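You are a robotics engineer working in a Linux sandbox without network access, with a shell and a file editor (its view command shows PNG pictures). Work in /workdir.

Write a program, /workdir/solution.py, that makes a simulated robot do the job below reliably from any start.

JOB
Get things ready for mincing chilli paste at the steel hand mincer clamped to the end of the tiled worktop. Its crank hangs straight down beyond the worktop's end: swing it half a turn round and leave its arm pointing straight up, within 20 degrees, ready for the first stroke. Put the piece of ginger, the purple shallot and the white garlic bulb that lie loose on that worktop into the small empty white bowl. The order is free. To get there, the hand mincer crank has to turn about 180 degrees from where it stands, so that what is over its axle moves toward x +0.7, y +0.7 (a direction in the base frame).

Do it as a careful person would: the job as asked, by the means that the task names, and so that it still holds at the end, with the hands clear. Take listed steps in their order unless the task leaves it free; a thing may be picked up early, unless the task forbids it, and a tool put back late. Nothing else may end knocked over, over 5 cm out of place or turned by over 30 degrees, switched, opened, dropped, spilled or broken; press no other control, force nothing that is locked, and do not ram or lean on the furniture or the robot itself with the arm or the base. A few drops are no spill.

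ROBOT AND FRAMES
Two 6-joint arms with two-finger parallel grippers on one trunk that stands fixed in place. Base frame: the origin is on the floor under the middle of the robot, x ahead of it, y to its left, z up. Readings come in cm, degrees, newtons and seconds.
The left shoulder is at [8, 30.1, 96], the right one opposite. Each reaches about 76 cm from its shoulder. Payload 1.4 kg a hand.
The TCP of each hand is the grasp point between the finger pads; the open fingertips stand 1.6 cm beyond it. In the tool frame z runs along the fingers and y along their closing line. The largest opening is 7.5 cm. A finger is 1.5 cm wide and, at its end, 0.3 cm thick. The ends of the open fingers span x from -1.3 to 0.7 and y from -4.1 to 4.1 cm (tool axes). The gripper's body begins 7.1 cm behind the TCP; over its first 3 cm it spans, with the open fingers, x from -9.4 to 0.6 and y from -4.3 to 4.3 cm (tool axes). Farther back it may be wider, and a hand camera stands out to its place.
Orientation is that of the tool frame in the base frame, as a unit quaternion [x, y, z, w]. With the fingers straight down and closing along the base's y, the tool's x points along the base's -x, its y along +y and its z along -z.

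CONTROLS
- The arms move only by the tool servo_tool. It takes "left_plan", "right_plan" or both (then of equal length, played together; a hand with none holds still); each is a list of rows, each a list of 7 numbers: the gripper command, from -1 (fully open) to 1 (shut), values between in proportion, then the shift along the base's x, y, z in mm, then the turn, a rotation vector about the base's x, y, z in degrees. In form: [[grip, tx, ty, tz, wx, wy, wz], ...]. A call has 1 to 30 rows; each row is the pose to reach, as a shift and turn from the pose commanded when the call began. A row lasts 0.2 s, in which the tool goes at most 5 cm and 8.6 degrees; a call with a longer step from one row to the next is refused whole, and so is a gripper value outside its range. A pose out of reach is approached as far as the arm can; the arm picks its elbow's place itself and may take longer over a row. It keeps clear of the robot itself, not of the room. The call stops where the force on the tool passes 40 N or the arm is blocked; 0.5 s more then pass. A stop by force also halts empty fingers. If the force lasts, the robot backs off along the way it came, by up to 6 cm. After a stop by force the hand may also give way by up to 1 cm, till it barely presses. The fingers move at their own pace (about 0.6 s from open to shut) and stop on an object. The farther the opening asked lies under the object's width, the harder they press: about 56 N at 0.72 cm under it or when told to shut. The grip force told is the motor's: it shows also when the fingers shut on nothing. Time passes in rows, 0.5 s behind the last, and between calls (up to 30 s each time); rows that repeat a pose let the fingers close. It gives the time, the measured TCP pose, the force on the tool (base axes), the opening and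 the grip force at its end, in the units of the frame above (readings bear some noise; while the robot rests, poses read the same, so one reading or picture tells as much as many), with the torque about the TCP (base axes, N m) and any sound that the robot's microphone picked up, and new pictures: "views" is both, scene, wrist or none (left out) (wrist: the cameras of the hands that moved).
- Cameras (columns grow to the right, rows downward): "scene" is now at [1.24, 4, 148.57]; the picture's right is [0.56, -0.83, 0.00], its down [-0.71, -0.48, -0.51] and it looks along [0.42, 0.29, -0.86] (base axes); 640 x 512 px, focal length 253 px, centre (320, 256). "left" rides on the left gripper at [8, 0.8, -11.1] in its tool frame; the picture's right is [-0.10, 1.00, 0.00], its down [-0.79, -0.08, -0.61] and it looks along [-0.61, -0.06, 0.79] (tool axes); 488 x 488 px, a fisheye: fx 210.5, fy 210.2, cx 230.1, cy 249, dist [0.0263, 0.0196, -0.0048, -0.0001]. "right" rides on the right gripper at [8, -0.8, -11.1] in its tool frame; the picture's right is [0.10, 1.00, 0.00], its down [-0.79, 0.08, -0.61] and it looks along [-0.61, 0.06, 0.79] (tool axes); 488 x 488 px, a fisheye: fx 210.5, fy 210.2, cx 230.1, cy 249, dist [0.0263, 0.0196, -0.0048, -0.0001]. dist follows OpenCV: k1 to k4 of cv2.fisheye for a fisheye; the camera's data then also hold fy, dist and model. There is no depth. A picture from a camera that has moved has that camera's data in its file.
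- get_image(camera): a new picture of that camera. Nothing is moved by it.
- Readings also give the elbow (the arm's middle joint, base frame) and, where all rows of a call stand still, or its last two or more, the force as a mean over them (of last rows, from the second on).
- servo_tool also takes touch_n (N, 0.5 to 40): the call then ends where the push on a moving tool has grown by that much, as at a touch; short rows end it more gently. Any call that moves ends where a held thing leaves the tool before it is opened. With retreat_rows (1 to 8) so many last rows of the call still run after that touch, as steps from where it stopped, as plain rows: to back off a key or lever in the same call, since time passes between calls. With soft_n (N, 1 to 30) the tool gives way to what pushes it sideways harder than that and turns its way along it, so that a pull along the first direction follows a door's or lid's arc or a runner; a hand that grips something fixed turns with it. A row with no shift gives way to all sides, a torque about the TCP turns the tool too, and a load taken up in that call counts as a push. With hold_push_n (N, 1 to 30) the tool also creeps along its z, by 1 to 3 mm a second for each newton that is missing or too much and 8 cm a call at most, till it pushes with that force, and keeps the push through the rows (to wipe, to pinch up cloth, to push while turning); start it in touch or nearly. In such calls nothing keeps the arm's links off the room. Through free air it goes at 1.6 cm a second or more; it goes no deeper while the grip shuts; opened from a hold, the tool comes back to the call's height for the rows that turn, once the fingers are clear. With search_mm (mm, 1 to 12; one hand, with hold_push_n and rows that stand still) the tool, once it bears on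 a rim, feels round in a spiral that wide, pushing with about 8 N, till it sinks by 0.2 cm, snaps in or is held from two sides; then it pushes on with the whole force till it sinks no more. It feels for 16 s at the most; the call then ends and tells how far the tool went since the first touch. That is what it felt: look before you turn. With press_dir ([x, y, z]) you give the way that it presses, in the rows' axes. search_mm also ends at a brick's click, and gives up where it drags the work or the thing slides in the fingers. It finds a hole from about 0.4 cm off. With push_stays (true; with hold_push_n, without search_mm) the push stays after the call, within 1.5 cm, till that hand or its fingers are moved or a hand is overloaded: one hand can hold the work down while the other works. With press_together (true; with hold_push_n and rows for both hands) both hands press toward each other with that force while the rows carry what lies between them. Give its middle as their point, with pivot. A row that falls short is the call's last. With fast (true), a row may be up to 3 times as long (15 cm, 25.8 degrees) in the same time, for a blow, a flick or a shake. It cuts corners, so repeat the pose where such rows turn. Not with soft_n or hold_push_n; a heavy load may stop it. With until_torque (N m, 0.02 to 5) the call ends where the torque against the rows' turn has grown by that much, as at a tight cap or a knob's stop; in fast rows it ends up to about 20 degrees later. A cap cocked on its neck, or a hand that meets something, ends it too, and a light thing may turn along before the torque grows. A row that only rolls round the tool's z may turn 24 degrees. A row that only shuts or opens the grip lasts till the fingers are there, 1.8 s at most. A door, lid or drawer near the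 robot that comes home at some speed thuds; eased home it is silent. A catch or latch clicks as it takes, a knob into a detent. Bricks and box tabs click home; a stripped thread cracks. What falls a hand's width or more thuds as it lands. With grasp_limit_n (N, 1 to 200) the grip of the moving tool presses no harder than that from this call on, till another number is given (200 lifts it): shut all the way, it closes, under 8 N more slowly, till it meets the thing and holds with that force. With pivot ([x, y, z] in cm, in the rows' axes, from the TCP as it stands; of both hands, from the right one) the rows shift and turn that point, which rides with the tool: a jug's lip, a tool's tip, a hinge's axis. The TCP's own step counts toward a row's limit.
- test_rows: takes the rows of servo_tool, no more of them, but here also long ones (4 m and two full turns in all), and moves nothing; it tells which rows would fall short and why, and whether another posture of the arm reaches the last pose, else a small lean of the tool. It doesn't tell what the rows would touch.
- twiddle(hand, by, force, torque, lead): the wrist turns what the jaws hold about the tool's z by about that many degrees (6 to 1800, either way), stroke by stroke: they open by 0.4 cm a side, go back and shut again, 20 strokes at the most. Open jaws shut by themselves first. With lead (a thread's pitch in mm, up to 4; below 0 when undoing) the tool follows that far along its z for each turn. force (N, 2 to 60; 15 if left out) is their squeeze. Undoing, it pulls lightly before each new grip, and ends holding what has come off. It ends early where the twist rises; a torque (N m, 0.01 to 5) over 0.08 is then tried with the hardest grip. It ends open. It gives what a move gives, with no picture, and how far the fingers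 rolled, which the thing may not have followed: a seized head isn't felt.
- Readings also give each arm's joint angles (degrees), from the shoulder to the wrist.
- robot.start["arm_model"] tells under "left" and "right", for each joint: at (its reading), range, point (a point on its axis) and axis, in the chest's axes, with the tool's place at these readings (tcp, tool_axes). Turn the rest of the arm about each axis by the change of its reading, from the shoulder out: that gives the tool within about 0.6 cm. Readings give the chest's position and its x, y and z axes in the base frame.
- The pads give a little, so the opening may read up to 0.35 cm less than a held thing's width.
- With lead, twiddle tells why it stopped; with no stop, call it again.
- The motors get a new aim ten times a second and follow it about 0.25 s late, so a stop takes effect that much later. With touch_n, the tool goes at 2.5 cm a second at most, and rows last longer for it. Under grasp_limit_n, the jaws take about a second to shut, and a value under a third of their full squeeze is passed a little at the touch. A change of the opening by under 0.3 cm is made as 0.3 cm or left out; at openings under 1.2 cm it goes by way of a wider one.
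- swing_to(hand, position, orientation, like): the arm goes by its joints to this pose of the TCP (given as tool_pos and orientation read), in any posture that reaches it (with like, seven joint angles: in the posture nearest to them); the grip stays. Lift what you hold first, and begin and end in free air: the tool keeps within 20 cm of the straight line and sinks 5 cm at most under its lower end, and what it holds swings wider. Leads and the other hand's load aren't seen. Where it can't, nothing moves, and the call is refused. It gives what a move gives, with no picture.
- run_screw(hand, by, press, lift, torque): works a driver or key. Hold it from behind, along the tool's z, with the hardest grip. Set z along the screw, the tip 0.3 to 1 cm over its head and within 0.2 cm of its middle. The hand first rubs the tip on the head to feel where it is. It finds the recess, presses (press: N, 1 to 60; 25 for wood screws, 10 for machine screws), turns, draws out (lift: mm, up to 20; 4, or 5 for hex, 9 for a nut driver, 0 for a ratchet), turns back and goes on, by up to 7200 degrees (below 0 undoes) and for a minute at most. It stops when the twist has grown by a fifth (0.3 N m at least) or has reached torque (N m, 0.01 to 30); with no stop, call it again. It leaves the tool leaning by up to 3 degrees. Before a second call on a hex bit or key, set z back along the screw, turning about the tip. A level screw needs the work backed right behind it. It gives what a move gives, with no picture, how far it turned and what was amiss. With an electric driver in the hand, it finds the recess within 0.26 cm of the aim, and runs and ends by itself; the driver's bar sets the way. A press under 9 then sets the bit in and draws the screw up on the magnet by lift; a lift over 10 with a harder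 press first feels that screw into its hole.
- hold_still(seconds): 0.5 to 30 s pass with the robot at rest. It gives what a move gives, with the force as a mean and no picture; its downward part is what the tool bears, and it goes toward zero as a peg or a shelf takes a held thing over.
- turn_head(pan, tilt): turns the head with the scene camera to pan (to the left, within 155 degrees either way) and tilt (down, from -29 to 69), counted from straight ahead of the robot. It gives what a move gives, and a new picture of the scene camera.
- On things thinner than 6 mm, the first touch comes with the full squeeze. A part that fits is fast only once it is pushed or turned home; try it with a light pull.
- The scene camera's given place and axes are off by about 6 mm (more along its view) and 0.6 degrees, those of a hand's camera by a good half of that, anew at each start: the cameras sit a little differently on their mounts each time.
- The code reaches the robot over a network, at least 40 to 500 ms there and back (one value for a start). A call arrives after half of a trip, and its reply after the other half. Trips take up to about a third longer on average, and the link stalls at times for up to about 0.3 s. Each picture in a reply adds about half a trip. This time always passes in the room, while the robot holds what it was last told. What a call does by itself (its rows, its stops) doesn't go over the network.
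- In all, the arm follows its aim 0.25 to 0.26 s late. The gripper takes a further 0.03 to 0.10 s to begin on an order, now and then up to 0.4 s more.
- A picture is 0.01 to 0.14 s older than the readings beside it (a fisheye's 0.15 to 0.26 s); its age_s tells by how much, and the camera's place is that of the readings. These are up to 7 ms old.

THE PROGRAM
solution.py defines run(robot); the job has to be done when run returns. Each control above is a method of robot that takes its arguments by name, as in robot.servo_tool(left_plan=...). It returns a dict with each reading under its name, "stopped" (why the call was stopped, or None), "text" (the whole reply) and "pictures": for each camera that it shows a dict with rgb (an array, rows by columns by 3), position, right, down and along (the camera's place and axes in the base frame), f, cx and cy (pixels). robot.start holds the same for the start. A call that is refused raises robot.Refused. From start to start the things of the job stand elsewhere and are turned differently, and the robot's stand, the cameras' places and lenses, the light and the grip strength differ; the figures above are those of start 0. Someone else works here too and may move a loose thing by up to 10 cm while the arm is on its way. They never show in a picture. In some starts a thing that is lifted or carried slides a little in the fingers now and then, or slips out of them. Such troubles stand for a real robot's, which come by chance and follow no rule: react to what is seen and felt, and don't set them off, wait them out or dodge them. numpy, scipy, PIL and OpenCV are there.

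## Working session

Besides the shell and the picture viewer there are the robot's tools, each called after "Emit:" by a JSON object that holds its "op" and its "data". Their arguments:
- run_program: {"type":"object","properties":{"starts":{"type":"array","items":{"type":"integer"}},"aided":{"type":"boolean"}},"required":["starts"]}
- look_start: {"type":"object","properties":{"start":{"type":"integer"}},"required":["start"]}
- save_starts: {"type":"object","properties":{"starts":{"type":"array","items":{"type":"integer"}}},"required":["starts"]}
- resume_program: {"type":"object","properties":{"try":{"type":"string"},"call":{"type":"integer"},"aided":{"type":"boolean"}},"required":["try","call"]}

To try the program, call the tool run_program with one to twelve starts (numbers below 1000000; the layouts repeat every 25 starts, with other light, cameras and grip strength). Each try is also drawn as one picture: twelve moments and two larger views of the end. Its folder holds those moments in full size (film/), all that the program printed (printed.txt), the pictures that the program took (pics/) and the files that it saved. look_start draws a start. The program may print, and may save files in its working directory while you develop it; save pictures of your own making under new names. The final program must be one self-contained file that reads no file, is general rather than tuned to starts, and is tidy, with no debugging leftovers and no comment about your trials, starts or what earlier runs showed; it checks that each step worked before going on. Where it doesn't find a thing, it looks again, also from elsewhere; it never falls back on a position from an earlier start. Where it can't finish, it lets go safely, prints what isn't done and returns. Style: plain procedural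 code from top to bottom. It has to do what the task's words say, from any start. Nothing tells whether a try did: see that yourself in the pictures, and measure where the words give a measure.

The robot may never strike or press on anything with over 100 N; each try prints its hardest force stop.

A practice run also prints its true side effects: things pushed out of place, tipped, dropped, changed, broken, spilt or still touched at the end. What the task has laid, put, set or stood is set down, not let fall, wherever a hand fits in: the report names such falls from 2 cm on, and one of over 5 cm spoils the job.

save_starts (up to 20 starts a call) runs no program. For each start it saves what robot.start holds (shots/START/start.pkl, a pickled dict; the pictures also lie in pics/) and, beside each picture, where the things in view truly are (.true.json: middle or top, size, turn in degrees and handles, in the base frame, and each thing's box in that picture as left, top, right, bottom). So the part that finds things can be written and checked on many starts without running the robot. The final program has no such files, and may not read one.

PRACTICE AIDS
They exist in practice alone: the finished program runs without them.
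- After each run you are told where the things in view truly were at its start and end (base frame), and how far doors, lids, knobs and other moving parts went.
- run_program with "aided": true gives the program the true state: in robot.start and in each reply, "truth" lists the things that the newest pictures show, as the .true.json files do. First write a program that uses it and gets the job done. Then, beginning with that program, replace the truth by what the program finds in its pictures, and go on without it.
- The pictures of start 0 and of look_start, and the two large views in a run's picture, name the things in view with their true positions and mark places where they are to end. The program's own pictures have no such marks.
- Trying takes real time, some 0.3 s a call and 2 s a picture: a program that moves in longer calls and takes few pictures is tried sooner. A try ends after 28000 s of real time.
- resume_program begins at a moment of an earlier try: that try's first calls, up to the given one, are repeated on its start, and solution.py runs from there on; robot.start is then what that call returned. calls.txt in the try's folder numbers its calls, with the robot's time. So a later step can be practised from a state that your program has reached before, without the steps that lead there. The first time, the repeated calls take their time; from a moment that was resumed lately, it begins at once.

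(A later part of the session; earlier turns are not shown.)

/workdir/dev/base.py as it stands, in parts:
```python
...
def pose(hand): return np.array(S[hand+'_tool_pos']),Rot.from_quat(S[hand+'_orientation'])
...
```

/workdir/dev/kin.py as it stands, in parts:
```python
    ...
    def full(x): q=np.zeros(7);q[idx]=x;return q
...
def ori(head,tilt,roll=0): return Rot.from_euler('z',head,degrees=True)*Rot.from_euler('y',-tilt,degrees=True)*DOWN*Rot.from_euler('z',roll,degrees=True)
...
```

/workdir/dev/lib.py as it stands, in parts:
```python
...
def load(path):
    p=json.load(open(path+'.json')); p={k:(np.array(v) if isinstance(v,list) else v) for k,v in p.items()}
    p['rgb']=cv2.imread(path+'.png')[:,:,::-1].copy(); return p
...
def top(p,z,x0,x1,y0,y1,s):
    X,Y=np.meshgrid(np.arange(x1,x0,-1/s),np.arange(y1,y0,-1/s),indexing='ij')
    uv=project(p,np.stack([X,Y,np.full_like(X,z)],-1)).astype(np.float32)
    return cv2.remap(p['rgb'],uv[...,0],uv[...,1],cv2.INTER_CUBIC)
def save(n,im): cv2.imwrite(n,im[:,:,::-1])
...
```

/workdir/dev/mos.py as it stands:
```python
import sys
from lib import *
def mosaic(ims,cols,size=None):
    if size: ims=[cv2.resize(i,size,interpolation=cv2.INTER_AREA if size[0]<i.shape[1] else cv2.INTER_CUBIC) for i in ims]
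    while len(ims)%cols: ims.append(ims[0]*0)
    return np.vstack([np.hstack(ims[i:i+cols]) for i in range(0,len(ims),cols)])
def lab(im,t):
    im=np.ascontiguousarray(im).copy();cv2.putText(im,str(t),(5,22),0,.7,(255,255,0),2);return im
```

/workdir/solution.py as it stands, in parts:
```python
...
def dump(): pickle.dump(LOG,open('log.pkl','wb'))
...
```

View /workdir/dev/m.png

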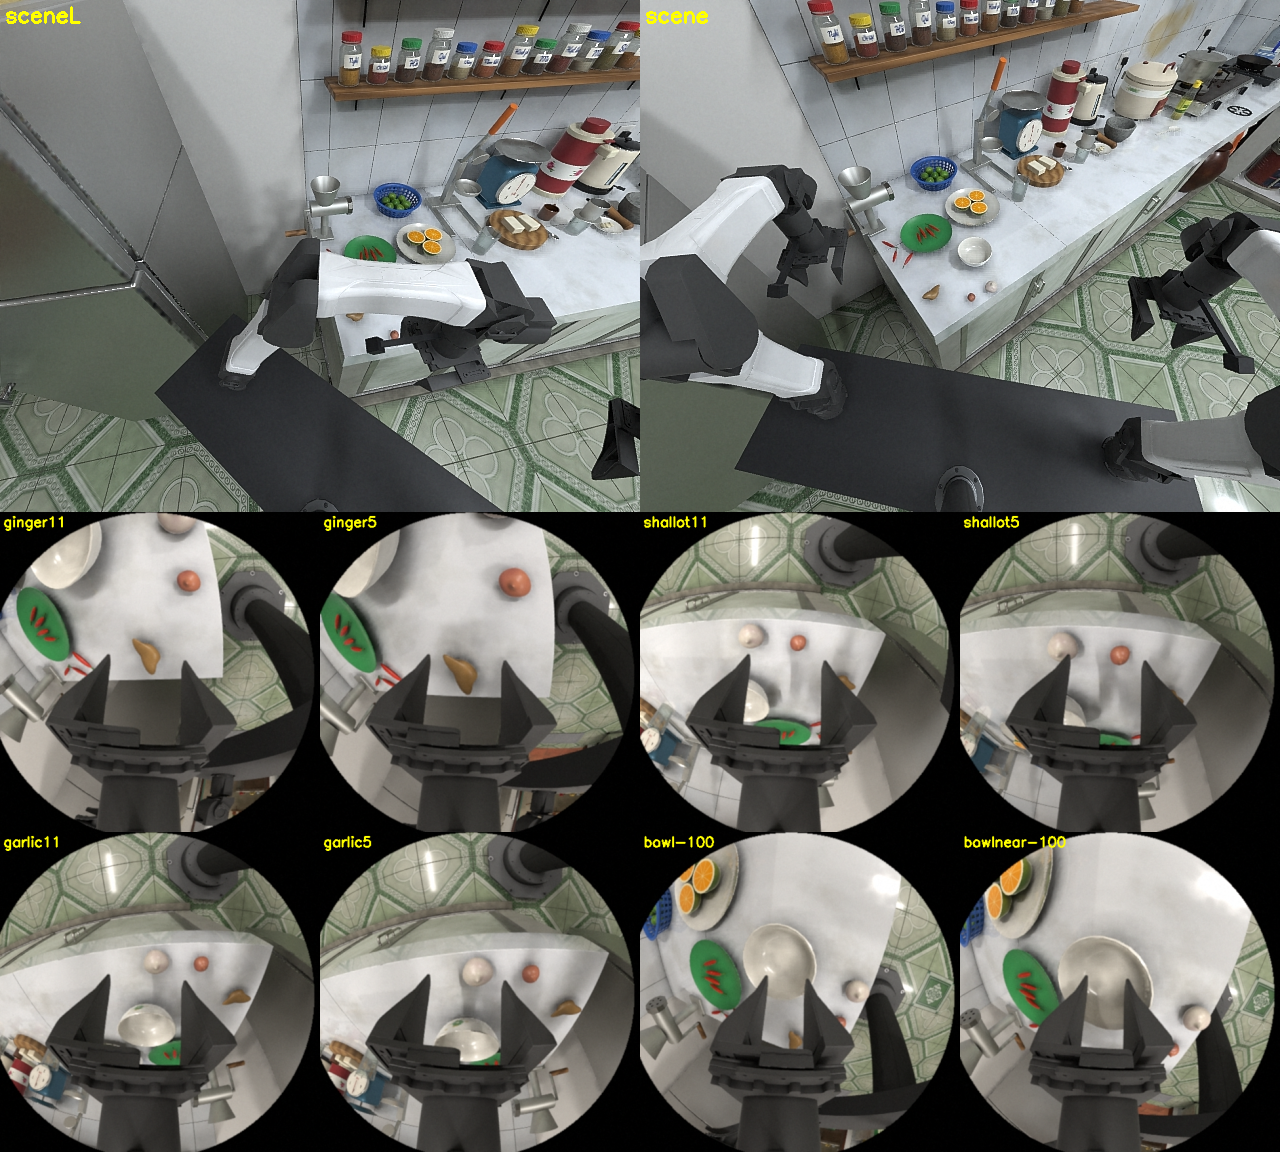

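```bash
mkdir -p /workdir/src; cd /workdir/src; cat > p1_arm.py <<'E'
"""Put the ginger, the garlic and the shallot into the white bowl and swing the mincer's crank up.

Lengths are in cm, angles in degrees, places in the base frame.
"""
from types import SimpleNamespace

import cv2
import numpy as np
from scipy.optimize import least_squares
from scipy.spatial.transform import Rotation, Slerp

UP = np.array([0.0, 0.0, 1.0])
FINGERS_DOWN = Rotation.from_quat([0, 1, 0, 0])

# The arms. Joints are counted as heading, shoulder, elbow, wrist pitch, wrist yaw and roll.
ARM_BASE = {"left": np.array([6.0, 30.0, 96.0]), "right": np.array([6.0, -30.0, 96.0])}
SHOULDER_OUT, UPPER_ARM, FOREARM, WRIST_LINK, ELBOW_STRAIGHT = 2.0, 26.4, 25.22, 7.4, 13.75
WRIST_IN_TOOL = np.array([-4.39, 0.0, -16.62])
JOINT_LOW = np.array([-85.0, -80.0, 42.0, -84.0, -80.0, -114.0])
JOINT_HIGH = np.array([85.0, 110.0, 165.0, 84.0, 80.0, 114.0])
JOINT_STIFFNESS = np.array([80.0, 80.0, 80.0, 11.0, 10.0, 9.0])  # N m per radian
FULL_GAP = 7.5


# ---------------------------------------------------------------- kinematics

def hand_turn(heading, lean=0.0, roll=0.0, side=0.0):
    """Tool orientation: fingers down, rolled, leaning toward the heading and tipped sideways."""
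    heading, lean, roll, side = np.broadcast_arrays(heading, lean, roll, side)
    tipped = Rotation.from_euler("ZXY", np.stack([heading, side, -lean], -1), degrees=True)
    return tipped * FINGERS_DOWN * Rotation.from_rotvec(roll[..., None] * UP, degrees=True)


def tool_pose(hand, joints):
    """TCP and orientation for one set of joint angles, or for many."""
    heading, shoulder, elbow, wrist, yaw, roll = np.radians(joints).T
    forearm, pitch = shoulder + elbow - np.radians(ELBOW_STRAIGHT), shoulder + elbow + wrist
    out = SHOULDER_OUT + UPPER_ARM * np.sin(shoulder) + FOREARM * np.sin(forearm) + WRIST_LINK * np.sin(pitch)
    rise = UPPER_ARM * np.cos(shoulder) + FOREARM * np.cos(forearm) + WRIST_LINK * np.cos(pitch)
    turn = Rotation.from_rotvec(heading[..., None] * UP) * Rotation.from_euler("YXZ", np.stack([pitch, yaw, roll], -1))
    centre = ARM_BASE[hand] + np.stack([out * np.cos(heading), out * np.sin(heading), rise], -1)
    return centre - turn.apply(WRIST_IN_TOOL), turn


def joints_for(hand, place, turn):
    """Joint angles for one pose, or for many. A pose out of reach gives a straight elbow."""
    x, y, rise = (place + turn.apply(WRIST_IN_TOOL) - ARM_BASE[hand]).T
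    heading = np.arctan2(y, x)
    pitch, yaw, roll = (Rotation.from_rotvec(-heading[..., None] * UP) * turn).as_euler("YXZ").T
    pitch = pitch % (2 * np.pi)
    out = np.hypot(x, y) - SHOULDER_OUT - WRIST_LINK * np.sin(pitch)
    rise = rise - WRIST_LINK * np.cos(pitch)
    bend = np.arccos(np.clip((out ** 2 + rise ** 2 - UPPER_ARM ** 2 - FOREARM ** 2) / (2 * UPPER_ARM * FOREARM), -1, 1))
    shoulder = np.arctan2(out, rise) - np.arctan2(FOREARM * np.sin(bend), UPPER_ARM + FOREARM * np.cos(bend))
    elbow = bend + np.radians(ELBOW_STRAIGHT)
    return np.degrees(np.stack([heading, shoulder, elbow, pitch - shoulder - elbow, yaw, roll], -1))


def read_joints(job, hand):
    """The joint angles that go with the latest reading of the tool's pose."""
    turn = Rotation.from_quat(job.reading[hand + "_orientation"])
    return joints_for(hand, np.array(job.reading[hand + "_tool_pos"]), turn)


def true_pose(job, hand):
    """Where the tool is, with the joints' calibrated offsets added to the reading."""
    return tool_pose(hand, read_joints(job, hand) + job.arms[hand].offsets)


def motor_joints(job, hand, place, turn):
    """What the motors must read for the tool to be truly at this pose."""
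    return joints_for(hand, place, turn) - job.arms[hand].offsets


def joint_margin(joints):
    """Degrees left to the nearest limit of the working range."""
    return np.minimum(joints - JOINT_LOW, JOINT_HIGH - joints).min(-1)


# ---------------------------------------------------------------- motion

def play(job, hand, waypoints, pace=2.5, rest=0, **options):
    """Send the arm through motor joint angles, at pace cm a row. Tells whether it ran to the end."""
    arm = job.arms[hand]
    corners = np.vstack([arm.aim, waypoints])
    places, turns = tool_pose(hand, corners)
    rows_needed = np.maximum(np.linalg.norm(np.diff(places, axis=0), axis=1) / pace,
                             np.abs(np.diff(corners, axis=0)).max(1) / (2.4 * pace))
    rows_needed = np.maximum(rows_needed, np.degrees((turns[1:] * turns[:-1].inv()).magnitude()) / (2.4 * pace))
    along = np.r_[0, np.cumsum(rows_needed + 1e-6)]
    stations = np.linspace(0, along[-1], int(along[-1]) + 2)[1:]
    stations = np.r_[stations, [along[-1]] * rest]
    path = np.stack([np.interp(stations, along, column) for column in corners.T], -1)
    grip = 1 - 2 * arm.gap / FULL_GAP
    for part in np.array_split(path, (len(path) + 24) // 25):
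        origin, origin_turn = tool_pose(hand, arm.aim)
        places, turns = tool_pose(hand, part)
        rows = np.c_[np.full(len(part), grip), 10 * (places - origin), (turns * origin_turn.inv()).as_rotvec(degrees=True)]
        job.reading = job.robot.servo_tool(**{hand + "_plan": rows.tolist()}, views="none", **options)
        if job.reading["stopped"]:
            arm.aim = read_joints(job, hand)
            return False
        arm.aim = part[-1]
    return True


def move_straight(job, hand, place, turn, pace=1.5):
    """Move the tool along a straight line to a true pose."""
    arm = job.arms[hand]
    start, start_turn = tool_pose(hand, arm.aim + arm.offsets)
    share = np.linspace(0, 1, 9)[1:]
    turns = Slerp([0, 1], Rotation.concatenate([start_turn, turn]))(share)
    return play(job, hand, motor_joints(job, hand, start + share[:, None] * (place - start), turns), pace)


def settle(job, hand, place, turn, within=0.15):
    """Take up what the soft joints fall short of a true pose. Tells whether the tool got near it."""
    arm = job.arms[hand]
    goal = motor_joints(job, hand, place, turn)
    for _ in range(4):
        if np.linalg.norm(true_pose(job, hand)[0] - place) < within:
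            break
        lead = np.clip(arm.aim - read_joints(job, hand), -3, 3)
        if not play(job, hand, [goal + lead], rest=1):
            return False
    return np.linalg.norm(true_pose(job, hand)[0] - place) < 0.8


def set_gap(job, hand, gap, **options):
    """Open or shut the fingers while the arm stands, and tell the gap that they come to."""
    arm = job.arms[hand]
    arm.gap = float(np.clip(gap, 0, FULL_GAP))
    play(job, hand, [arm.aim], rest=3, **options)
    return job.reading[hand + "_finger_gap"]
E
cat > ../dev/t1.py <<'E'
import sys,pickle;sys.path.insert(0,'../src')
from p1_arm import *
L=pickle.load(open('../runs/010_start0/log.pkl','rb'))
for h in('left','right'):
  s=-1 if h=='left' else 1;E=[]
  for e in L:
    q=np.array(e[h+'_joint angles']);qi=np.array([s*q[0],q[1],q[3],q[4],s*(q[5]-90),s*q[6]])
    p,R=tool_pose(h,qi);R0=Rotation.from_quat(e[h+'_orientation']);j=joints_for(h,np.array(e[h+'_tool_pos']),R0)
    E.append(np.r_[p-e[h+'_tool_pos'],(R*R0.inv()).as_rotvec(degrees=True),j-qi])
  print(np.abs(E).max(0).round(2))
print(hand_turn(45,70,-90).as_matrix().round(2))
from kin import ori
print(ori(45,70,-90).as_matrix().round(2))
print(hand_turn([0,10],0,0).as_quat())
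E
cd ../dev; python3 t1.py
```

```text
[0.06 0.05 0.06 0.13 0.18 0.14 0.1  0.18 0.19 0.22 0.17 0.16]
[0.05 0.06 0.05 0.15 0.16 0.13 0.12 0.11 0.28 0.2  0.14 0.14]
[[ 0.71 -0.24  0.66]
 [-0.71 -0.24  0.66]
 [-0.   -0.94 -0.34]]
[[ 0.71 -0.24  0.66]
 [-0.71 -0.24  0.66]
 [-0.   -0.94 -0.34]]
[[ 0.          1.          0.          0.        ]
 [-0.08715574  0.9961947   0.          0.        ]]
```

```bash
cd /workdir/dev; cat > harness.py <<'E'


# ======================= dev harness (not part of the final program)
import pickle, traceback
LOG = []
TR = {}
TAG = ['']
class Spy:
    def __init__(self, robot):
        self.r = robot; self.start = robot.start; self.Refused = robot.Refused; self.keep('start', {}, robot.start)
    def keep(self, name, kw, r):
        for t in r.get('truth') or []: TR[t['name']] = t
        LOG.append(dict(call=name, kw=kw, tag=TAG[0], r={k: v for k, v in r.items() if k != 'text'}, TR=dict(TR)))
        if r.get('stopped'): print('STOPPED', len(LOG) - 1, name, r['stopped'])
    def __getattr__(self, name):
        f = getattr(self.r, name)
        def g(*a, **kw):
            r = f(*a, **kw); self.keep(name, kw, r); return r
        return g
np.set_printoptions(suppress=True, linewidth=200, precision=2)
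_run = run
def run(robot):
    try:
        _run(Spy(robot))
    except Exception:
        traceback.print_exc(); print(traceback.format_exc())
    finally:
        pickle.dump(LOG, open('log.pkl', 'wb'))
E
cat > x1.py <<'E'

U=np.array([.7071,.7071,0]);A=np.array([-.7071,.7071,0])
def begin(robot):
    job=SimpleNamespace(robot=robot,reading=robot.start,arms={})
    for h in ARM_BASE: job.arms[h]=SimpleNamespace(aim=read_joints(job,h),offsets=np.zeros(6),gap=FULL_GAP)
    return job
def to(job,h,p,R,rest=0): return play(job,h,[motor_joints(job,h,np.array(p,float),R)],pace=3,rest=rest)
def snap(job,cam,tag):
    TAG[0]=tag;job.robot.get_image(camera=cam);TAG[0]=''
def run(robot):
    job=begin(robot)
    to(job,'right',[26,-35,99],hand_turn(0));to(job,'left',[28,37,99],hand_turn(15))
    TAG[0]='scene';robot.turn_head(pan=10,tilt=54);TAG[0]=''
    C=np.mean([TR[n]['centre'] for n in('ginger','garlic','shallot','sauce bowl')],0)
    for h in('right','left'):
        b=ARM_BASE[h];hd=np.degrees(np.arctan2(*(C-b)[1::-1]));s=1 if h=='left' else -1
        for k,(reach,ht,lean,roll,dh) in enumerate([(48,16,12,85*s,0),(40,18,25,0,0),(50,15,35,-85*s,0)]):
            a=np.radians(hd+dh);p=np.r_[b[:2]+reach*np.array([np.cos(a),np.sin(a)]),73.9+ht]
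            R=hand_turn(hd+dh,lean,roll)
            to(job,h,p,R,rest=2);snap(job,h,'survey%d'%k)
        if h=='right': to(job,'right',[26,-35,99],hand_turn(0))
    to(job,'left',[26,0,99],hand_turn(-45))
    TAG[0]='sceneL';robot.turn_head(pan=35,tilt=50);TAG[0]=''
    H=np.array(TR['hand mincer crank']['handles'][0])
    to(job,'left',H-22*U+[0,0,18],hand_turn(45,30,0),rest=2);snap(job,'left','crankfar')
    R=hand_turn(45,70,-90);z=R.apply(UP)
    to(job,'left',H-10*z+[0,0,8],R);to(job,'left',H-10*z+[0,0,2],R,rest=2);snap(job,'left','crank10')
    to(job,'left',H-5*z,R,rest=2);snap(job,'left','crank5')
E
cat > ../build.sh <<'E'
#!/bin/bash
# usage: build.sh files...   (concatenates into solution.py)
cd /workdir; cat "$@" > solution.py; python3 -m py_compile solution.py && wc -l solution.py
E
chmod +x ../build.sh; cd ..; ./build.sh src/p1_arm.py dev/x1.py dev/harness.py
python3 - <<'E'
import sys;sys.path.insert(0,'/workdir/src')
from p1_arm import *
for reach,ht,lean,roll in [(48,16,12,85),(40,18,25,0),(50,15,35,-85)]:
    print(joints_for('left',np.array([6+reach,30,73.9+ht]),hand_turn(0,lean,roll)).round())
U=np.array([.7071,.7071,0]);A=np.array([-.7071,.7071,0])
for piv in [(61.8,49.9),(65.3,46.4),(68.9,49.9),(72.4,46.4),(65.3,53.5)]:
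    H=np.r_[piv,77.4]+6.8*A;R=hand_turn(45,70,-90);z=R.apply(UP)
    print([joints_for('left',p,r).round().astype(int).tolist() for p,r in[(H-22*U+[0,0,18],hand_turn(45,30,0)),(H-10*z+[0,0,2],R),(H,R),(H+11*UP-11*U,R),(H+22*UP,R)]])
E
```

```text
190 solution.py
[-6. 39. 72. 57. -1. 80.]
[  0.  16. 101.  38.   0.   0.]
[  6.  27. 102.  16.   4. -80.]
[[10, 6, 106, 43, -16, -31], [19, 41, 140, -69, -25, -100], [24, 60, 114, -62, -19, -97], [17, 25, 144, -57, -26, -100], [24, 22, 112, -23, -19, -97]]
[[4, 13, 98, 46, -19, -37], [11, 42, 133, -62, -32, -103], [18, 61, 108, -57, -25, -100], [10, 28, 138, -51, -33, -104], [18, 26, 106, -20, -25, -100]]
[[9, 21, 87, 47, -17, -33], [15, 46, 122, -56, -28, -101], [21, 66, 94, -48, -23, -99], [14, 33, 127, -47, -29, -102], [21, 35, 92, -15, -23, -99]]
[[3, 29, 76, 52, -19, -38], [9, 49, 115, -49, -33, -104], [16, 69, 86, -42, -27, -101], [8, 37, 119, -41, -35, -105], [16, 39, 84, -11, -27, -101]]
[[15, 15, 96, 43, -14, -27], [22, 45, 128, -61, -21, -98], [27, 64, 100, -53, -17, -96], [21, 31, 133, -52, -22, -99], [27, 31, 99, -18, -17, -96]]
```

Emit:
{"op": "run_program", "data": {"starts": [0,1,2,3,4,5,6,7,8,9,10,11], "aided": true}}

```text
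start 0: the program ran to its end; ended at 50 s after 25 calls; force stops 0; side effects: none; picture: runs/011_start0/film.png
truly, at the start (base frame, cm): hand mincer crank middle [58.4, 53.3, 79.6], turned to 0.0 degrees (shut 0.0, open 360.0); ginger middle [40.6, 16.4, 75.2], turned -30.0 degrees; sauce bowl middle [57.4, 4.9, 76.7], turned -162.0 degrees; shallot middle [41.3, 3.8, 75.4], turned 162.0 degrees; garlic middle [46.1, -2.3, 75.8], turned -40.0 degrees; chilli middle [53.2, 28.5, 74.5], turned 165.0 degrees; chilli middle [53.6, 33.8, 74.4], turned 6.0 degrees; chilli middle [58.5, 38.0, 74.5], turned -109.0 degrees
truly, at the end (base frame, cm): hand mincer crank middle [58.4, 53.3, 79.6], turned to 0.0 degrees (shut 0.0, open 360.0); ginger middle [40.6, 16.4, 75.2], turned -30.0 degrees; sauce bowl middle [57.4, 4.9, 76.7], turned -162.0 degrees; shallot middle [41.3, 3.8, 75.4], turned 162.0 degrees; garlic middle [46.1, -2.3, 75.8], turned -40.0 degrees; chilli middle [58.5, 38.0, 74.5], turned -109.0 degrees; chilli middle [53.6, 33.8, 74.4], turned 6.0 degrees; chilli middle [53.2, 28.5, 74.5], turned 165.0 degrees; chilli middle [63.1, 27.2, 75.2], turned -150.0 degrees; chilli middle [65.6, 26.3, 75.3], turned 40.0 degrees; plastic dish middle [65.8, 24.7, 75.0], turned -135.0 degrees; chilli middle [66.4, 23.7, 75.3], turned -131.0 degrees; chilli middle [68.9, 22.5, 75.2], turned 62.0 degrees
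truly, parts that move: hand mincer crank turns from 0 (shut) to 360 (open) degrees: 0 at the start, 0 to 0 on the way, 0 at the end

start 1: the program ran to its end; ended at 53 s after 25 calls; force stops 0; side effects: none; picture: runs/011_start1/film.png
truly, at the start (base frame, cm): hand mincer crank middle [61.9, 49.8, 79.6], turned to 0.0 degrees (shut 0.0, open 360.0); ginger middle [49.4, 15.3, 75.2], turned 72.0 degrees; sauce bowl middle [60.9, 0.6, 76.7], turned 31.0 degrees; shallot middle [52.4, 7.7, 75.4], turned -179.0 degrees; garlic middle [45.2, 3.8, 75.8], turned 37.0 degrees; chilli middle [56.8, 24.9, 74.5], turned 165.0 degrees; chilli middle [57.1, 30.3, 74.4], turned 6.0 degrees; chilli middle [62.0, 34.5, 74.5], turned -109.0 degrees
truly, at the end (base frame, cm): hand mincer crank middle [61.9, 49.8, 79.6], turned to 0.0 degrees (shut 0.0, open 360.0); ginger middle [49.4, 15.3, 75.2], turned 72.0 degrees; sauce bowl middle [60.9, 0.6, 76.7], turned 31.0 degrees; shallot middle [52.4, 7.7, 75.4], turned -179.0 degrees; garlic middle [45.2, 3.8, 75.8], turned 37.0 degrees; chilli middle [62.0, 34.5, 74.5], turned -109.0 degrees; chilli middle [57.1, 30.3, 74.4], turned 6.0 degrees; chilli middle [56.8, 24.9, 74.5], turned 165.0 degrees; chilli middle [66.7, 23.7, 75.2], turned -150.0 degrees; chilli middle [69.1, 22.8, 75.3], turned 40.0 degrees; plastic dish middle [69.3, 21.2, 75.0], turned -135.0 degrees; chilli middle [69.9, 20.2, 75.3], turned -131.0 degrees
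truly, parts that move: hand mincer crank turns from 0 (shut) to 360 (open) degrees: 0 at the start, 0 to 0 on the way, 0 at the end

start 2: the program ran to its end; ended at 55 s after 25 calls; force stops 0; side effects: none; picture: runs/011_start2/film.png
truly, at the start (base frame, cm): hand mincer crank middle [58.4, 53.3, 79.6], turned to 0.0 degrees (shut 0.0, open 360.0); ginger middle [47.0, 16.1, 75.2], turned -159.0 degrees; sauce bowl middle [59.9, -4.5, 76.7], turned 65.0 degrees; shallot middle [40.3, 9.9, 75.4], turned 96.0 degrees; garlic middle [46.2, 1.1, 75.8], turned -27.0 degrees; chilli middle [53.2, 28.5, 74.5], turned 165.0 degrees; chilli middle [53.6, 33.8, 74.4], turned 6.0 degrees; chilli middle [58.5, 38.0, 74.5], turned -109.0 degrees; chilli middle [63.1, 27.2, 75.2], turned -150.0 degrees
truly, at the end (base frame, cm): hand mincer crank middle [58.4, 53.3, 79.6], turned to 0.0 degrees (shut 0.0, open 360.0); ginger middle [47.0, 16.1, 75.2], turned -159.0 degrees; sauce bowl middle [59.9, -4.5, 76.7], turned 65.0 degrees; shallot middle [40.3, 9.9, 75.4], turned 96.0 degrees; garlic middle [46.2, 1.1, 75.8], turned -27.0 degrees; chilli middle [58.5, 38.0, 74.5], turned -109.0 degrees; chilli middle [53.6, 33.8, 74.4], turned 6.0 degrees; chilli middle [53.2, 28.5, 74.5], turned 165.0 degrees; chilli middle [63.1, 27.2, 75.2], turned -150.0 degrees; chilli middle [65.6, 26.3, 75.3], turned 40.0 degrees; plastic dish middle [65.8, 24.7, 75.0], turned -135.0 degrees; chilli middle [66.4, 23.7, 75.3], turned -131.0 degrees; chilli middle [68.9, 22.5, 75.2], turned 62.0 degrees
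truly, parts that move: hand mincer crank turns from 0 (shut) to 360 (open) degrees: 0 at the start, 0 to 0 on the way, 0 at the end

start 3: the program ran to its end; ended at 50 s after 25 calls; force stops 0; side effects: none; picture: runs/011_start3/film.png
truly, at the start (base frame, cm): hand mincer crank middle [58.4, 53.3, 79.6], turned to 0.0 degrees (shut 0.0, open 360.0); ginger middle [42.4, 12.6, 75.2], turned 55.0 degrees; sauce bowl middle [62.8, 2.8, 76.7], turned 128.0 degrees; shallot middle [37.1, 5.7, 75.4], turned 77.0 degrees; garlic middle [45.0, 3.2, 75.8], turned 81.0 degrees; chilli middle [53.2, 28.5, 74.5], turned 165.0 degrees; chilli middle [53.6, 33.8, 74.4], turned 6.0 degrees; chilli middle [58.5, 38.0, 74.5], turned -109.0 degrees; chilli middle [63.1, 27.2, 75.2], turned -150.0 degrees; chilli middle [65.6, 26.3, 75.3], turned 40.0 degrees; plastic dish middle [65.8, 24.7, 75.0], turned -135.0 degrees; chilli middle [66.4, 23.7, 75.3], turned -131.0 degrees
truly, at the end (base frame, cm): hand mincer crank middle [58.4, 53.3, 79.6], turned to 0.0 degrees (shut 0.0, open 360.0); ginger middle [42.4, 12.6, 75.2], turned 55.0 degrees; sauce bowl middle [62.8, 2.8, 76.7], turned 128.0 degrees; shallot middle [37.1, 5.7, 75.4], turned 77.0 degrees; garlic middle [45.0, 3.2, 75.8], turned 81.0 degrees; chilli middle [58.5, 38.0, 74.5], turned -109.0 degrees; chilli middle [53.6, 33.8, 74.4], turned 6.0 degrees; chilli middle [53.2, 28.5, 74.5], turned 165.0 degrees; chilli middle [65.6, 26.3, 75.3], turned 40.0 degrees; plastic dish middle [65.8, 24.7, 75.0], turned -135.0 degrees; chilli middle [66.4, 23.7, 75.3], turned -131.0 degrees; chilli middle [68.9, 22.5, 75.2], turned 62.0 degrees
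truly, parts that move: hand mincer crank turns from 0 (shut) to 360 (open) degrees: 0 at the start, 0 to 0 on the way, 0 at the end

start 4: the program ran to its end; ended at 52 s after 25 calls; force stops 0; side effects: none; picture: runs/011_start4/film.png
truly, at the start (base frame, cm): hand mincer crank middle [61.9, 49.8, 79.6], turned to 0.0 degrees (shut 0.0, open 360.0); ginger middle [47.2, 14.9, 75.2], turned -111.0 degrees; sauce bowl middle [57.3, -4.3, 76.7], turned 102.0 degrees; shallot middle [50.8, 9.3, 75.4], turned 115.0 degrees; garlic middle [42.3, 3.3, 75.8], turned 114.0 degrees; chilli middle [56.8, 24.9, 74.5], turned 165.0 degrees; chilli middle [57.1, 30.3, 74.4], turned 6.0 degrees; chilli middle [62.0, 34.5, 74.5], turned -109.0 degrees; chilli middle [66.7, 23.7, 75.2], turned -150.0 degrees
truly, at the end (base frame, cm): hand mincer crank middle [61.9, 49.8, 79.6], turned to 0.0 degrees (shut 0.0, open 360.0); ginger middle [47.2, 14.9, 75.2], turned -111.0 degrees; sauce bowl middle [57.3, -4.3, 76.7], turned 102.0 degrees; shallot middle [50.8, 9.3, 75.4], turned 115.0 degrees; garlic middle [42.3, 3.3, 75.8], turned 114.0 degrees; chilli middle [62.0, 34.5, 74.5], turned -109.0 degrees; chilli middle [57.1, 30.3, 74.4], turned 6.0 degrees; chilli middle [56.8, 24.9, 74.5], turned 165.0 degrees; chilli middle [66.7, 23.7, 75.2], turned -150.0 degrees; chilli middle [69.1, 22.8, 75.3], turned 40.0 degrees; plastic dish middle [69.3, 21.2, 75.0], turned -135.0 degrees; chilli middle [69.9, 20.2, 75.3], turned -131.0 degrees; chilli middle [72.4, 19.0, 75.2], turned 62.0 degrees
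truly, parts that move: hand mincer crank turns from 0 (shut) to 360 (open) degrees: 0 at the start, 0 to 0 on the way, 0 at the end

start 5: the program ran to its end; ended at 58 s after 25 calls; force stops 0; side effects: none; picture: runs/011_start5/film.png
truly, at the start (base frame, cm): hand mincer crank middle [58.4, 53.3, 79.6], turned to 0.0 degrees (shut 0.0, open 360.0); ginger middle [45.0, 20.6, 75.2], turned -80.0 degrees; sauce bowl middle [51.3, 8.3, 76.7], turned -121.0 degrees; shallot middle [38.5, 4.9, 75.4], turned 128.0 degrees; garlic middle [54.0, -3.8, 75.8], turned 137.0 degrees; chilli middle [53.2, 28.5, 74.5], turned 165.0 degrees; chilli middle [53.6, 33.8, 74.4], turned 6.0 degrees; chilli middle [58.5, 38.0, 74.5], turned -109.0 degrees; chilli middle [63.1, 27.2, 75.2], turned -150.0 degrees; chilli middle [65.6, 26.3, 75.3], turned 40.0 degrees; plastic dish middle [65.8, 24.7, 75.0], turned -135.0 degrees; chilli middle [66.4, 23.7, 75.3], turned -131.0 degrees
truly, at the end (base frame, cm): hand mincer crank middle [58.4, 53.3, 79.6], turned to 0.0 degrees (shut 0.0, open 360.0); ginger middle [45.0, 20.6, 75.2], turned -80.0 degrees; sauce bowl middle [51.3, 8.3, 76.7], turned -121.0 degrees; shallot middle [38.5, 4.9, 75.4], turned 128.0 degrees; garlic middle [54.0, -3.8, 75.8], turned 137.0 degrees; chilli middle [58.5, 38.0, 74.5], turned -109.0 degrees; chilli middle [53.6, 33.8, 74.4], turned 6.0 degrees; chilli middle [53.2, 28.5, 74.5], turned 165.0 degrees; chilli middle [63.1, 27.2, 75.2], turned -150.0 degrees; chilli middle [65.6, 26.3, 75.3], turned 40.0 degrees; plastic dish middle [65.8, 24.7, 75.0], turned -135.0 degrees; chilli middle [66.4, 23.7, 75.3], turned -131.0 degrees; chilli middle [68.9, 22.5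, 75.2], turned 62.0 degrees
truly, parts that move: hand mincer crank turns from 0 (shut) to 360 (open) degrees: 0 at the start, 0 to 0 on the way, 0 at the end

start 6: the program ran to its end; ended at 55 s after 25 calls; force stops 0; side effects: none; picture: runs/011_start6/film.png
truly, at the start (base frame, cm): hand mincer crank middle [61.9, 49.8, 79.6], turned to 0.0 degrees (shut 0.0, open 360.0); ginger middle [49.0, 12.7, 75.2], turned 157.0 degrees; sauce bowl middle [64.6, -1.8, 76.7], turned -163.0 degrees; shallot middle [53.9, 6.5, 75.4], turned -77.0 degrees; garlic middle [45.7, 2.8, 75.8], turned -11.0 degrees; chilli middle [57.1, 30.3, 74.4], turned 6.0 degrees; chilli middle [56.8, 24.9, 74.5], turned 165.0 degrees; chilli middle [62.0, 34.5, 74.5], turned -109.0 degrees; chilli middle [66.7, 23.7, 75.2], turned -150.0 degrees
truly, at the end (base frame, cm): hand mincer crank middle [61.9, 49.8, 79.6], turned to 0.0 degrees (shut 0.0, open 360.0); ginger middle [49.0, 12.7, 75.2], turned 157.0 degrees; sauce bowl middle [64.6, -1.8, 76.7], turned -163.0 degrees; shallot middle [53.9, 6.5, 75.4], turned -77.0 degrees; garlic middle [45.7, 2.8, 75.8], turned -11.0 degrees; chilli middle [62.0, 34.5, 74.5], turned -109.0 degrees; chilli middle [57.1, 30.3, 74.4], turned 6.0 degrees; chilli middle [56.8, 24.9, 74.5], turned 165.0 degrees; chilli middle [66.7, 23.7, 75.2], turned -150.0 degrees; chilli middle [69.1, 22.8, 75.3], turned 40.0 degrees; plastic dish middle [69.3, 21.2, 75.0], turned -135.0 degrees; chilli middle [69.9, 20.2, 75.3], turned -131.0 degrees; chilli middle [72.4, 19.0, 75.2], turned 62.0 degrees
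truly, parts that move: hand mincer crank turns from 0 (shut) to 360 (open) degrees: 0 at the start, 0 to 0 on the way, 0 at the end

start 7: the program ran to its end; ended at 58 s after 25 calls; force stops 0; side effects: none; picture: runs/011_start7/film.png
truly, at the start (base frame, cm): hand mincer crank middle [61.9, 49.8, 79.6], turned to 0.0 degrees (shut 0.0, open 360.0); ginger middle [51.8, 17.5, 75.2], turned 103.0 degrees; sauce bowl middle [57.7, -9.6, 76.7], turned 39.0 degrees; shallot middle [47.2, -2.4, 75.4], turned 54.0 degrees; garlic middle [49.8, 5.7, 75.8], turned 87.0 degrees; chilli middle [56.8, 24.9, 74.5], turned 165.0 degrees; chilli middle [57.1, 30.3, 74.4], turned 6.0 degrees; chilli middle [62.0, 34.5, 74.5], turned -109.0 degrees
truly, at the end (base frame, cm): hand mincer crank middle [61.9, 49.8, 79.6], turned to 0.0 degrees (shut 0.0, open 360.0); ginger middle [51.8, 17.5, 75.2], turned 103.0 degrees; sauce bowl middle [57.7, -9.6, 76.7], turned 39.0 degrees; shallot middle [47.2, -2.4, 75.4], turned 54.0 degrees; garlic middle [49.8, 5.7, 75.8], turned 87.0 degrees; chilli middle [62.0, 34.5, 74.5], turned -109.0 degrees; chilli middle [57.1, 30.3, 74.4], turned 6.0 degrees; chilli middle [56.8, 24.9, 74.5], turned 165.0 degrees; chilli middle [69.1, 22.8, 75.3], turned 40.0 degrees; plastic dish middle [69.3, 21.2, 75.0], turned -135.0 degrees; chilli middle [69.9, 20.2, 75.3], turned -131.0 degrees; chilli middle [72.4, 19.0, 75.2], turned 62.0 degrees
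truly, parts that move: hand mincer crank turns from 0 (shut) to 360 (open) degrees: 0 at the start, 0 to 0 on the way, 0 at the end

start 8: the program ran to its end; ended at 62 s after 25 calls; force stops 0; side effects: none; picture: runs/011_start8/film.png
truly, at the start (base frame, cm): hand mincer crank middle [61.9, 49.8, 79.6], turned to 0.0 degrees (shut 0.0, open 360.0); ginger middle [43.2, 12.0, 75.2], turned -127.0 degrees; sauce bowl middle [60.9, 3.6, 76.7], turned 50.0 degrees; shallot middle [48.6, 9.2, 75.4], turned -71.0 degrees; garlic middle [48.6, -1.1, 75.8], turned 167.0 degrees; chilli middle [57.1, 30.3, 74.4], turned 6.0 degrees; chilli middle [56.8, 24.9, 74.5], turned 165.0 degrees; chilli middle [62.0, 34.5, 74.5], turned -109.0 degrees; chilli middle [66.7, 23.7, 75.2], turned -150.0 degrees; chilli middle [69.1, 22.8, 75.3], turned 40.0 degrees
truly, at the end (base frame, cm): hand mincer crank middle [61.9, 49.8, 79.6], turned to 0.0 degrees (shut 0.0, open 360.0); ginger middle [43.2, 12.0, 75.2], turned -127.0 degrees; sauce bowl middle [60.9, 3.6, 76.7], turned 50.0 degrees; shallot middle [48.6, 9.2, 75.4], turned -71.0 degrees; garlic middle [48.6, -1.1, 75.8], turned 167.0 degrees; chilli middle [62.0, 34.5, 74.5], turned -109.0 degrees; chilli middle [57.1, 30.3, 74.4], turned 6.0 degrees; chilli middle [56.8, 24.9, 74.5], turned 165.0 degrees; chilli middle [69.1, 22.8, 75.3], turned 40.0 degrees; plastic dish middle [69.3, 21.2, 75.0], turned -135.0 degrees; chilli middle [69.9, 20.2, 75.3], turned -131.0 degrees; chilli middle [72.4, 18.9, 75.2], turned 62.0 degrees
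truly, parts that move: hand mincer crank turns from 0 (shut) to 360 (open) degrees: 0 at the start, 0 to 0 on the way, 0 at the end

start 9: the program ran to its end; ended at 54 s after 25 calls; force stops 0; side effects: none; picture: runs/011_start9/film.png
truly, at the start (base frame, cm): hand mincer crank middle [61.9, 49.8, 79.6], turned to 0.0 degrees (shut 0.0, open 360.0); ginger middle [49.0, 15.5, 75.2], turned 174.0 degrees; sauce bowl middle [61.0, -0.8, 76.7], turned 80.0 degrees; shallot middle [39.3, 7.6, 75.4], turned 99.0 degrees; garlic middle [44.9, 0.5, 75.8], turned 108.0 degrees; chilli middle [56.8, 24.9, 74.5], turned 165.0 degrees; chilli middle [57.1, 30.3, 74.4], turned 6.0 degrees; chilli middle [62.0, 34.5, 74.5], turned -109.0 degrees; chilli middle [66.7, 23.7, 75.2], turned -150.0 degrees
truly, at the end (base frame, cm): hand mincer crank middle [61.9, 49.8, 79.6], turned to 0.0 degrees (shut 0.0, open 360.0); ginger middle [49.0, 15.5, 75.2], turned 174.0 degrees; sauce bowl middle [61.0, -0.8, 76.7], turned 80.0 degrees; shallot middle [39.3, 7.6, 75.4], turned 99.0 degrees; garlic middle [44.9, 0.5, 75.8], turned 108.0 degrees; chilli middle [62.0, 34.5, 74.5], turned -109.0 degrees; chilli middle [57.1, 30.3, 74.4], turned 6.0 degrees; chilli middle [56.8, 24.9, 74.5], turned 165.0 degrees; chilli middle [69.1, 22.8, 75.3], turned 40.0 degrees; plastic dish middle [69.3, 21.2, 75.0], turned -135.0 degrees; chilli middle [69.9, 20.2, 75.3], turned -131.0 degrees; chilli middle [72.4, 19.0, 75.2], turned 62.0 degrees
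truly, parts that move: hand mincer crank turns from 0 (shut) to 360 (open) degrees: 0 at the start, 0 to 0 on the way, 0 at the end

start 10: the program ran to its end; ended at 56 s after 25 calls; force stops 0; side effects: none; picture: runs/011_start10/film.png
truly, at the start (base frame, cm): hand mincer crank middle [65.5, 53.3, 79.6], turned to 0.0 degrees (shut 0.0, open 360.0); ginger middle [58.2, 13.5, 75.2], turned 138.0 degrees; sauce bowl middle [67.0, -1.2, 76.7], turned 110.0 degrees; shallot middle [49.3, 12.4, 75.4], turned 89.0 degrees; garlic middle [43.2, 6.7, 75.8], turned -143.0 degrees; chilli middle [60.3, 28.5, 74.5], turned 165.0 degrees; chilli middle [60.7, 33.8, 74.4], turned 6.0 degrees; chilli middle [65.6, 38.0, 74.5], turned -109.0 degrees
truly, at the end (base frame, cm): hand mincer crank middle [65.5, 53.3, 79.6], turned to 0.0 degrees (shut 0.0, open 360.0); ginger middle [58.2, 13.5, 75.2], turned 138.0 degrees; sauce bowl middle [67.0, -1.2, 76.7], turned 110.0 degrees; shallot middle [49.3, 12.4, 75.4], turned 89.0 degrees; garlic middle [43.2, 6.7, 75.8], turned -143.0 degrees; chilli middle [65.6, 38.0, 74.5], turned -109.0 degrees; chilli middle [60.7, 33.8, 74.4], turned 6.0 degrees; chilli middle [60.3, 28.5, 74.5], turned 165.0 degrees; chilli middle [70.2, 27.2, 75.2], turned -150.0 degrees; chilli middle [72.7, 26.3, 75.3], turned 40.0 degrees; plastic dish middle [72.8, 24.8, 75.0], turned -135.0 degrees; chilli middle [73.5, 23.7, 75.3], turned -131.0 degrees; chilli middle [75.9, 22.5, 75.2], turned 62.0 degrees
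truly, parts that move: hand mincer crank turns from 0 (shut) to 360 (open) degrees: 0 at the start, 0 to 0 on the way, 0 at the end

start 11: the program ran to its end; ended at 50 s after 25 calls; force stops 0; side effects: none; picture: runs/011_start11/film.png
truly, at the start (base frame, cm): hand mincer crank middle [65.5, 53.3, 79.6], turned to 0.0 degrees (shut 0.0, open 360.0); ginger middle [54.1, 21.2, 75.2], turned -153.0 degrees; sauce bowl middle [65.0, 2.6, 76.7], turned -154.0 degrees; shallot middle [47.9, 13.7, 75.4], turned -14.0 degrees; garlic middle [46.2, 5.9, 75.8], turned 85.0 degrees; chilli middle [60.3, 28.5, 74.5], turned 165.0 degrees; chilli middle [60.7, 33.8, 74.4], turned 6.0 degrees
truly, at the end (base frame, cm): hand mincer crank middle [65.5, 53.3, 79.6], turned to 0.0 degrees (shut 0.0, open 360.0); ginger middle [54.1, 21.2, 75.2], turned -153.0 degrees; sauce bowl middle [65.0, 2.6, 76.7], turned -154.0 degrees; shallot middle [47.9, 13.7, 75.4], turned -14.0 degrees; garlic middle [46.2, 5.9, 75.8], turned 85.0 degrees; chilli middle [65.6, 38.0, 74.5], turned -109.0 degrees; chilli middle [60.7, 33.8, 74.4], turned 6.0 degrees; chilli middle [60.3, 28.5, 74.5], turned 165.0 degrees; plastic dish middle [72.8, 24.8, 75.0], turned -135.0 degrees; chilli middle [73.5, 23.7, 75.3], turned -131.0 degrees
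truly, parts that move: hand mincer crank turns from 0 (shut) to 360 (open) degrees: 0 at the start, 0 to 0 on the way, 0 at the end
```

```bash
cd /workdir/dev; cat > ds.py <<'E'
from mos import *
def pics(run,start):
    L=pickle.load(open('/workdir/runs/%s_start%d/log.pkl'%(run,start),'rb'));out=[];last=None
    for i,e in enumerate(L):
        if 'left_tool_pos' in e['r']: last=e['r']
        for c,p in (e['r'].get('pictures') or {}).items():
            out.append(dict(i=i,tag=e['tag'],cam=c,p=p,reading=last,TR=e['TR']))
    return out
E
cat > v2.py <<'E'
from ds import *
ims=[]
for s in range(12):
    for d in pics('011',s):
        if d['tag']=='scene': ims.append(lab(top(d['p'],75,25,95,-30,50,5),s))
save('m.png',mosaic(ims,4))
ims=[]
for s in [1,5,10]:
    for d in pics('011',s):
        if d['tag'].startswith('survey') and d['cam']==('left' if s!=5 else 'right') or d['tag'] in('crankfar','crank5'): ims.append(lab(d['p']['rgb'],'%d %s'%(s,d['tag'])))
save('m2.png',mosaic(ims,5,(330,330)))
E
python3 v2.py
```

```text
(no output)
```

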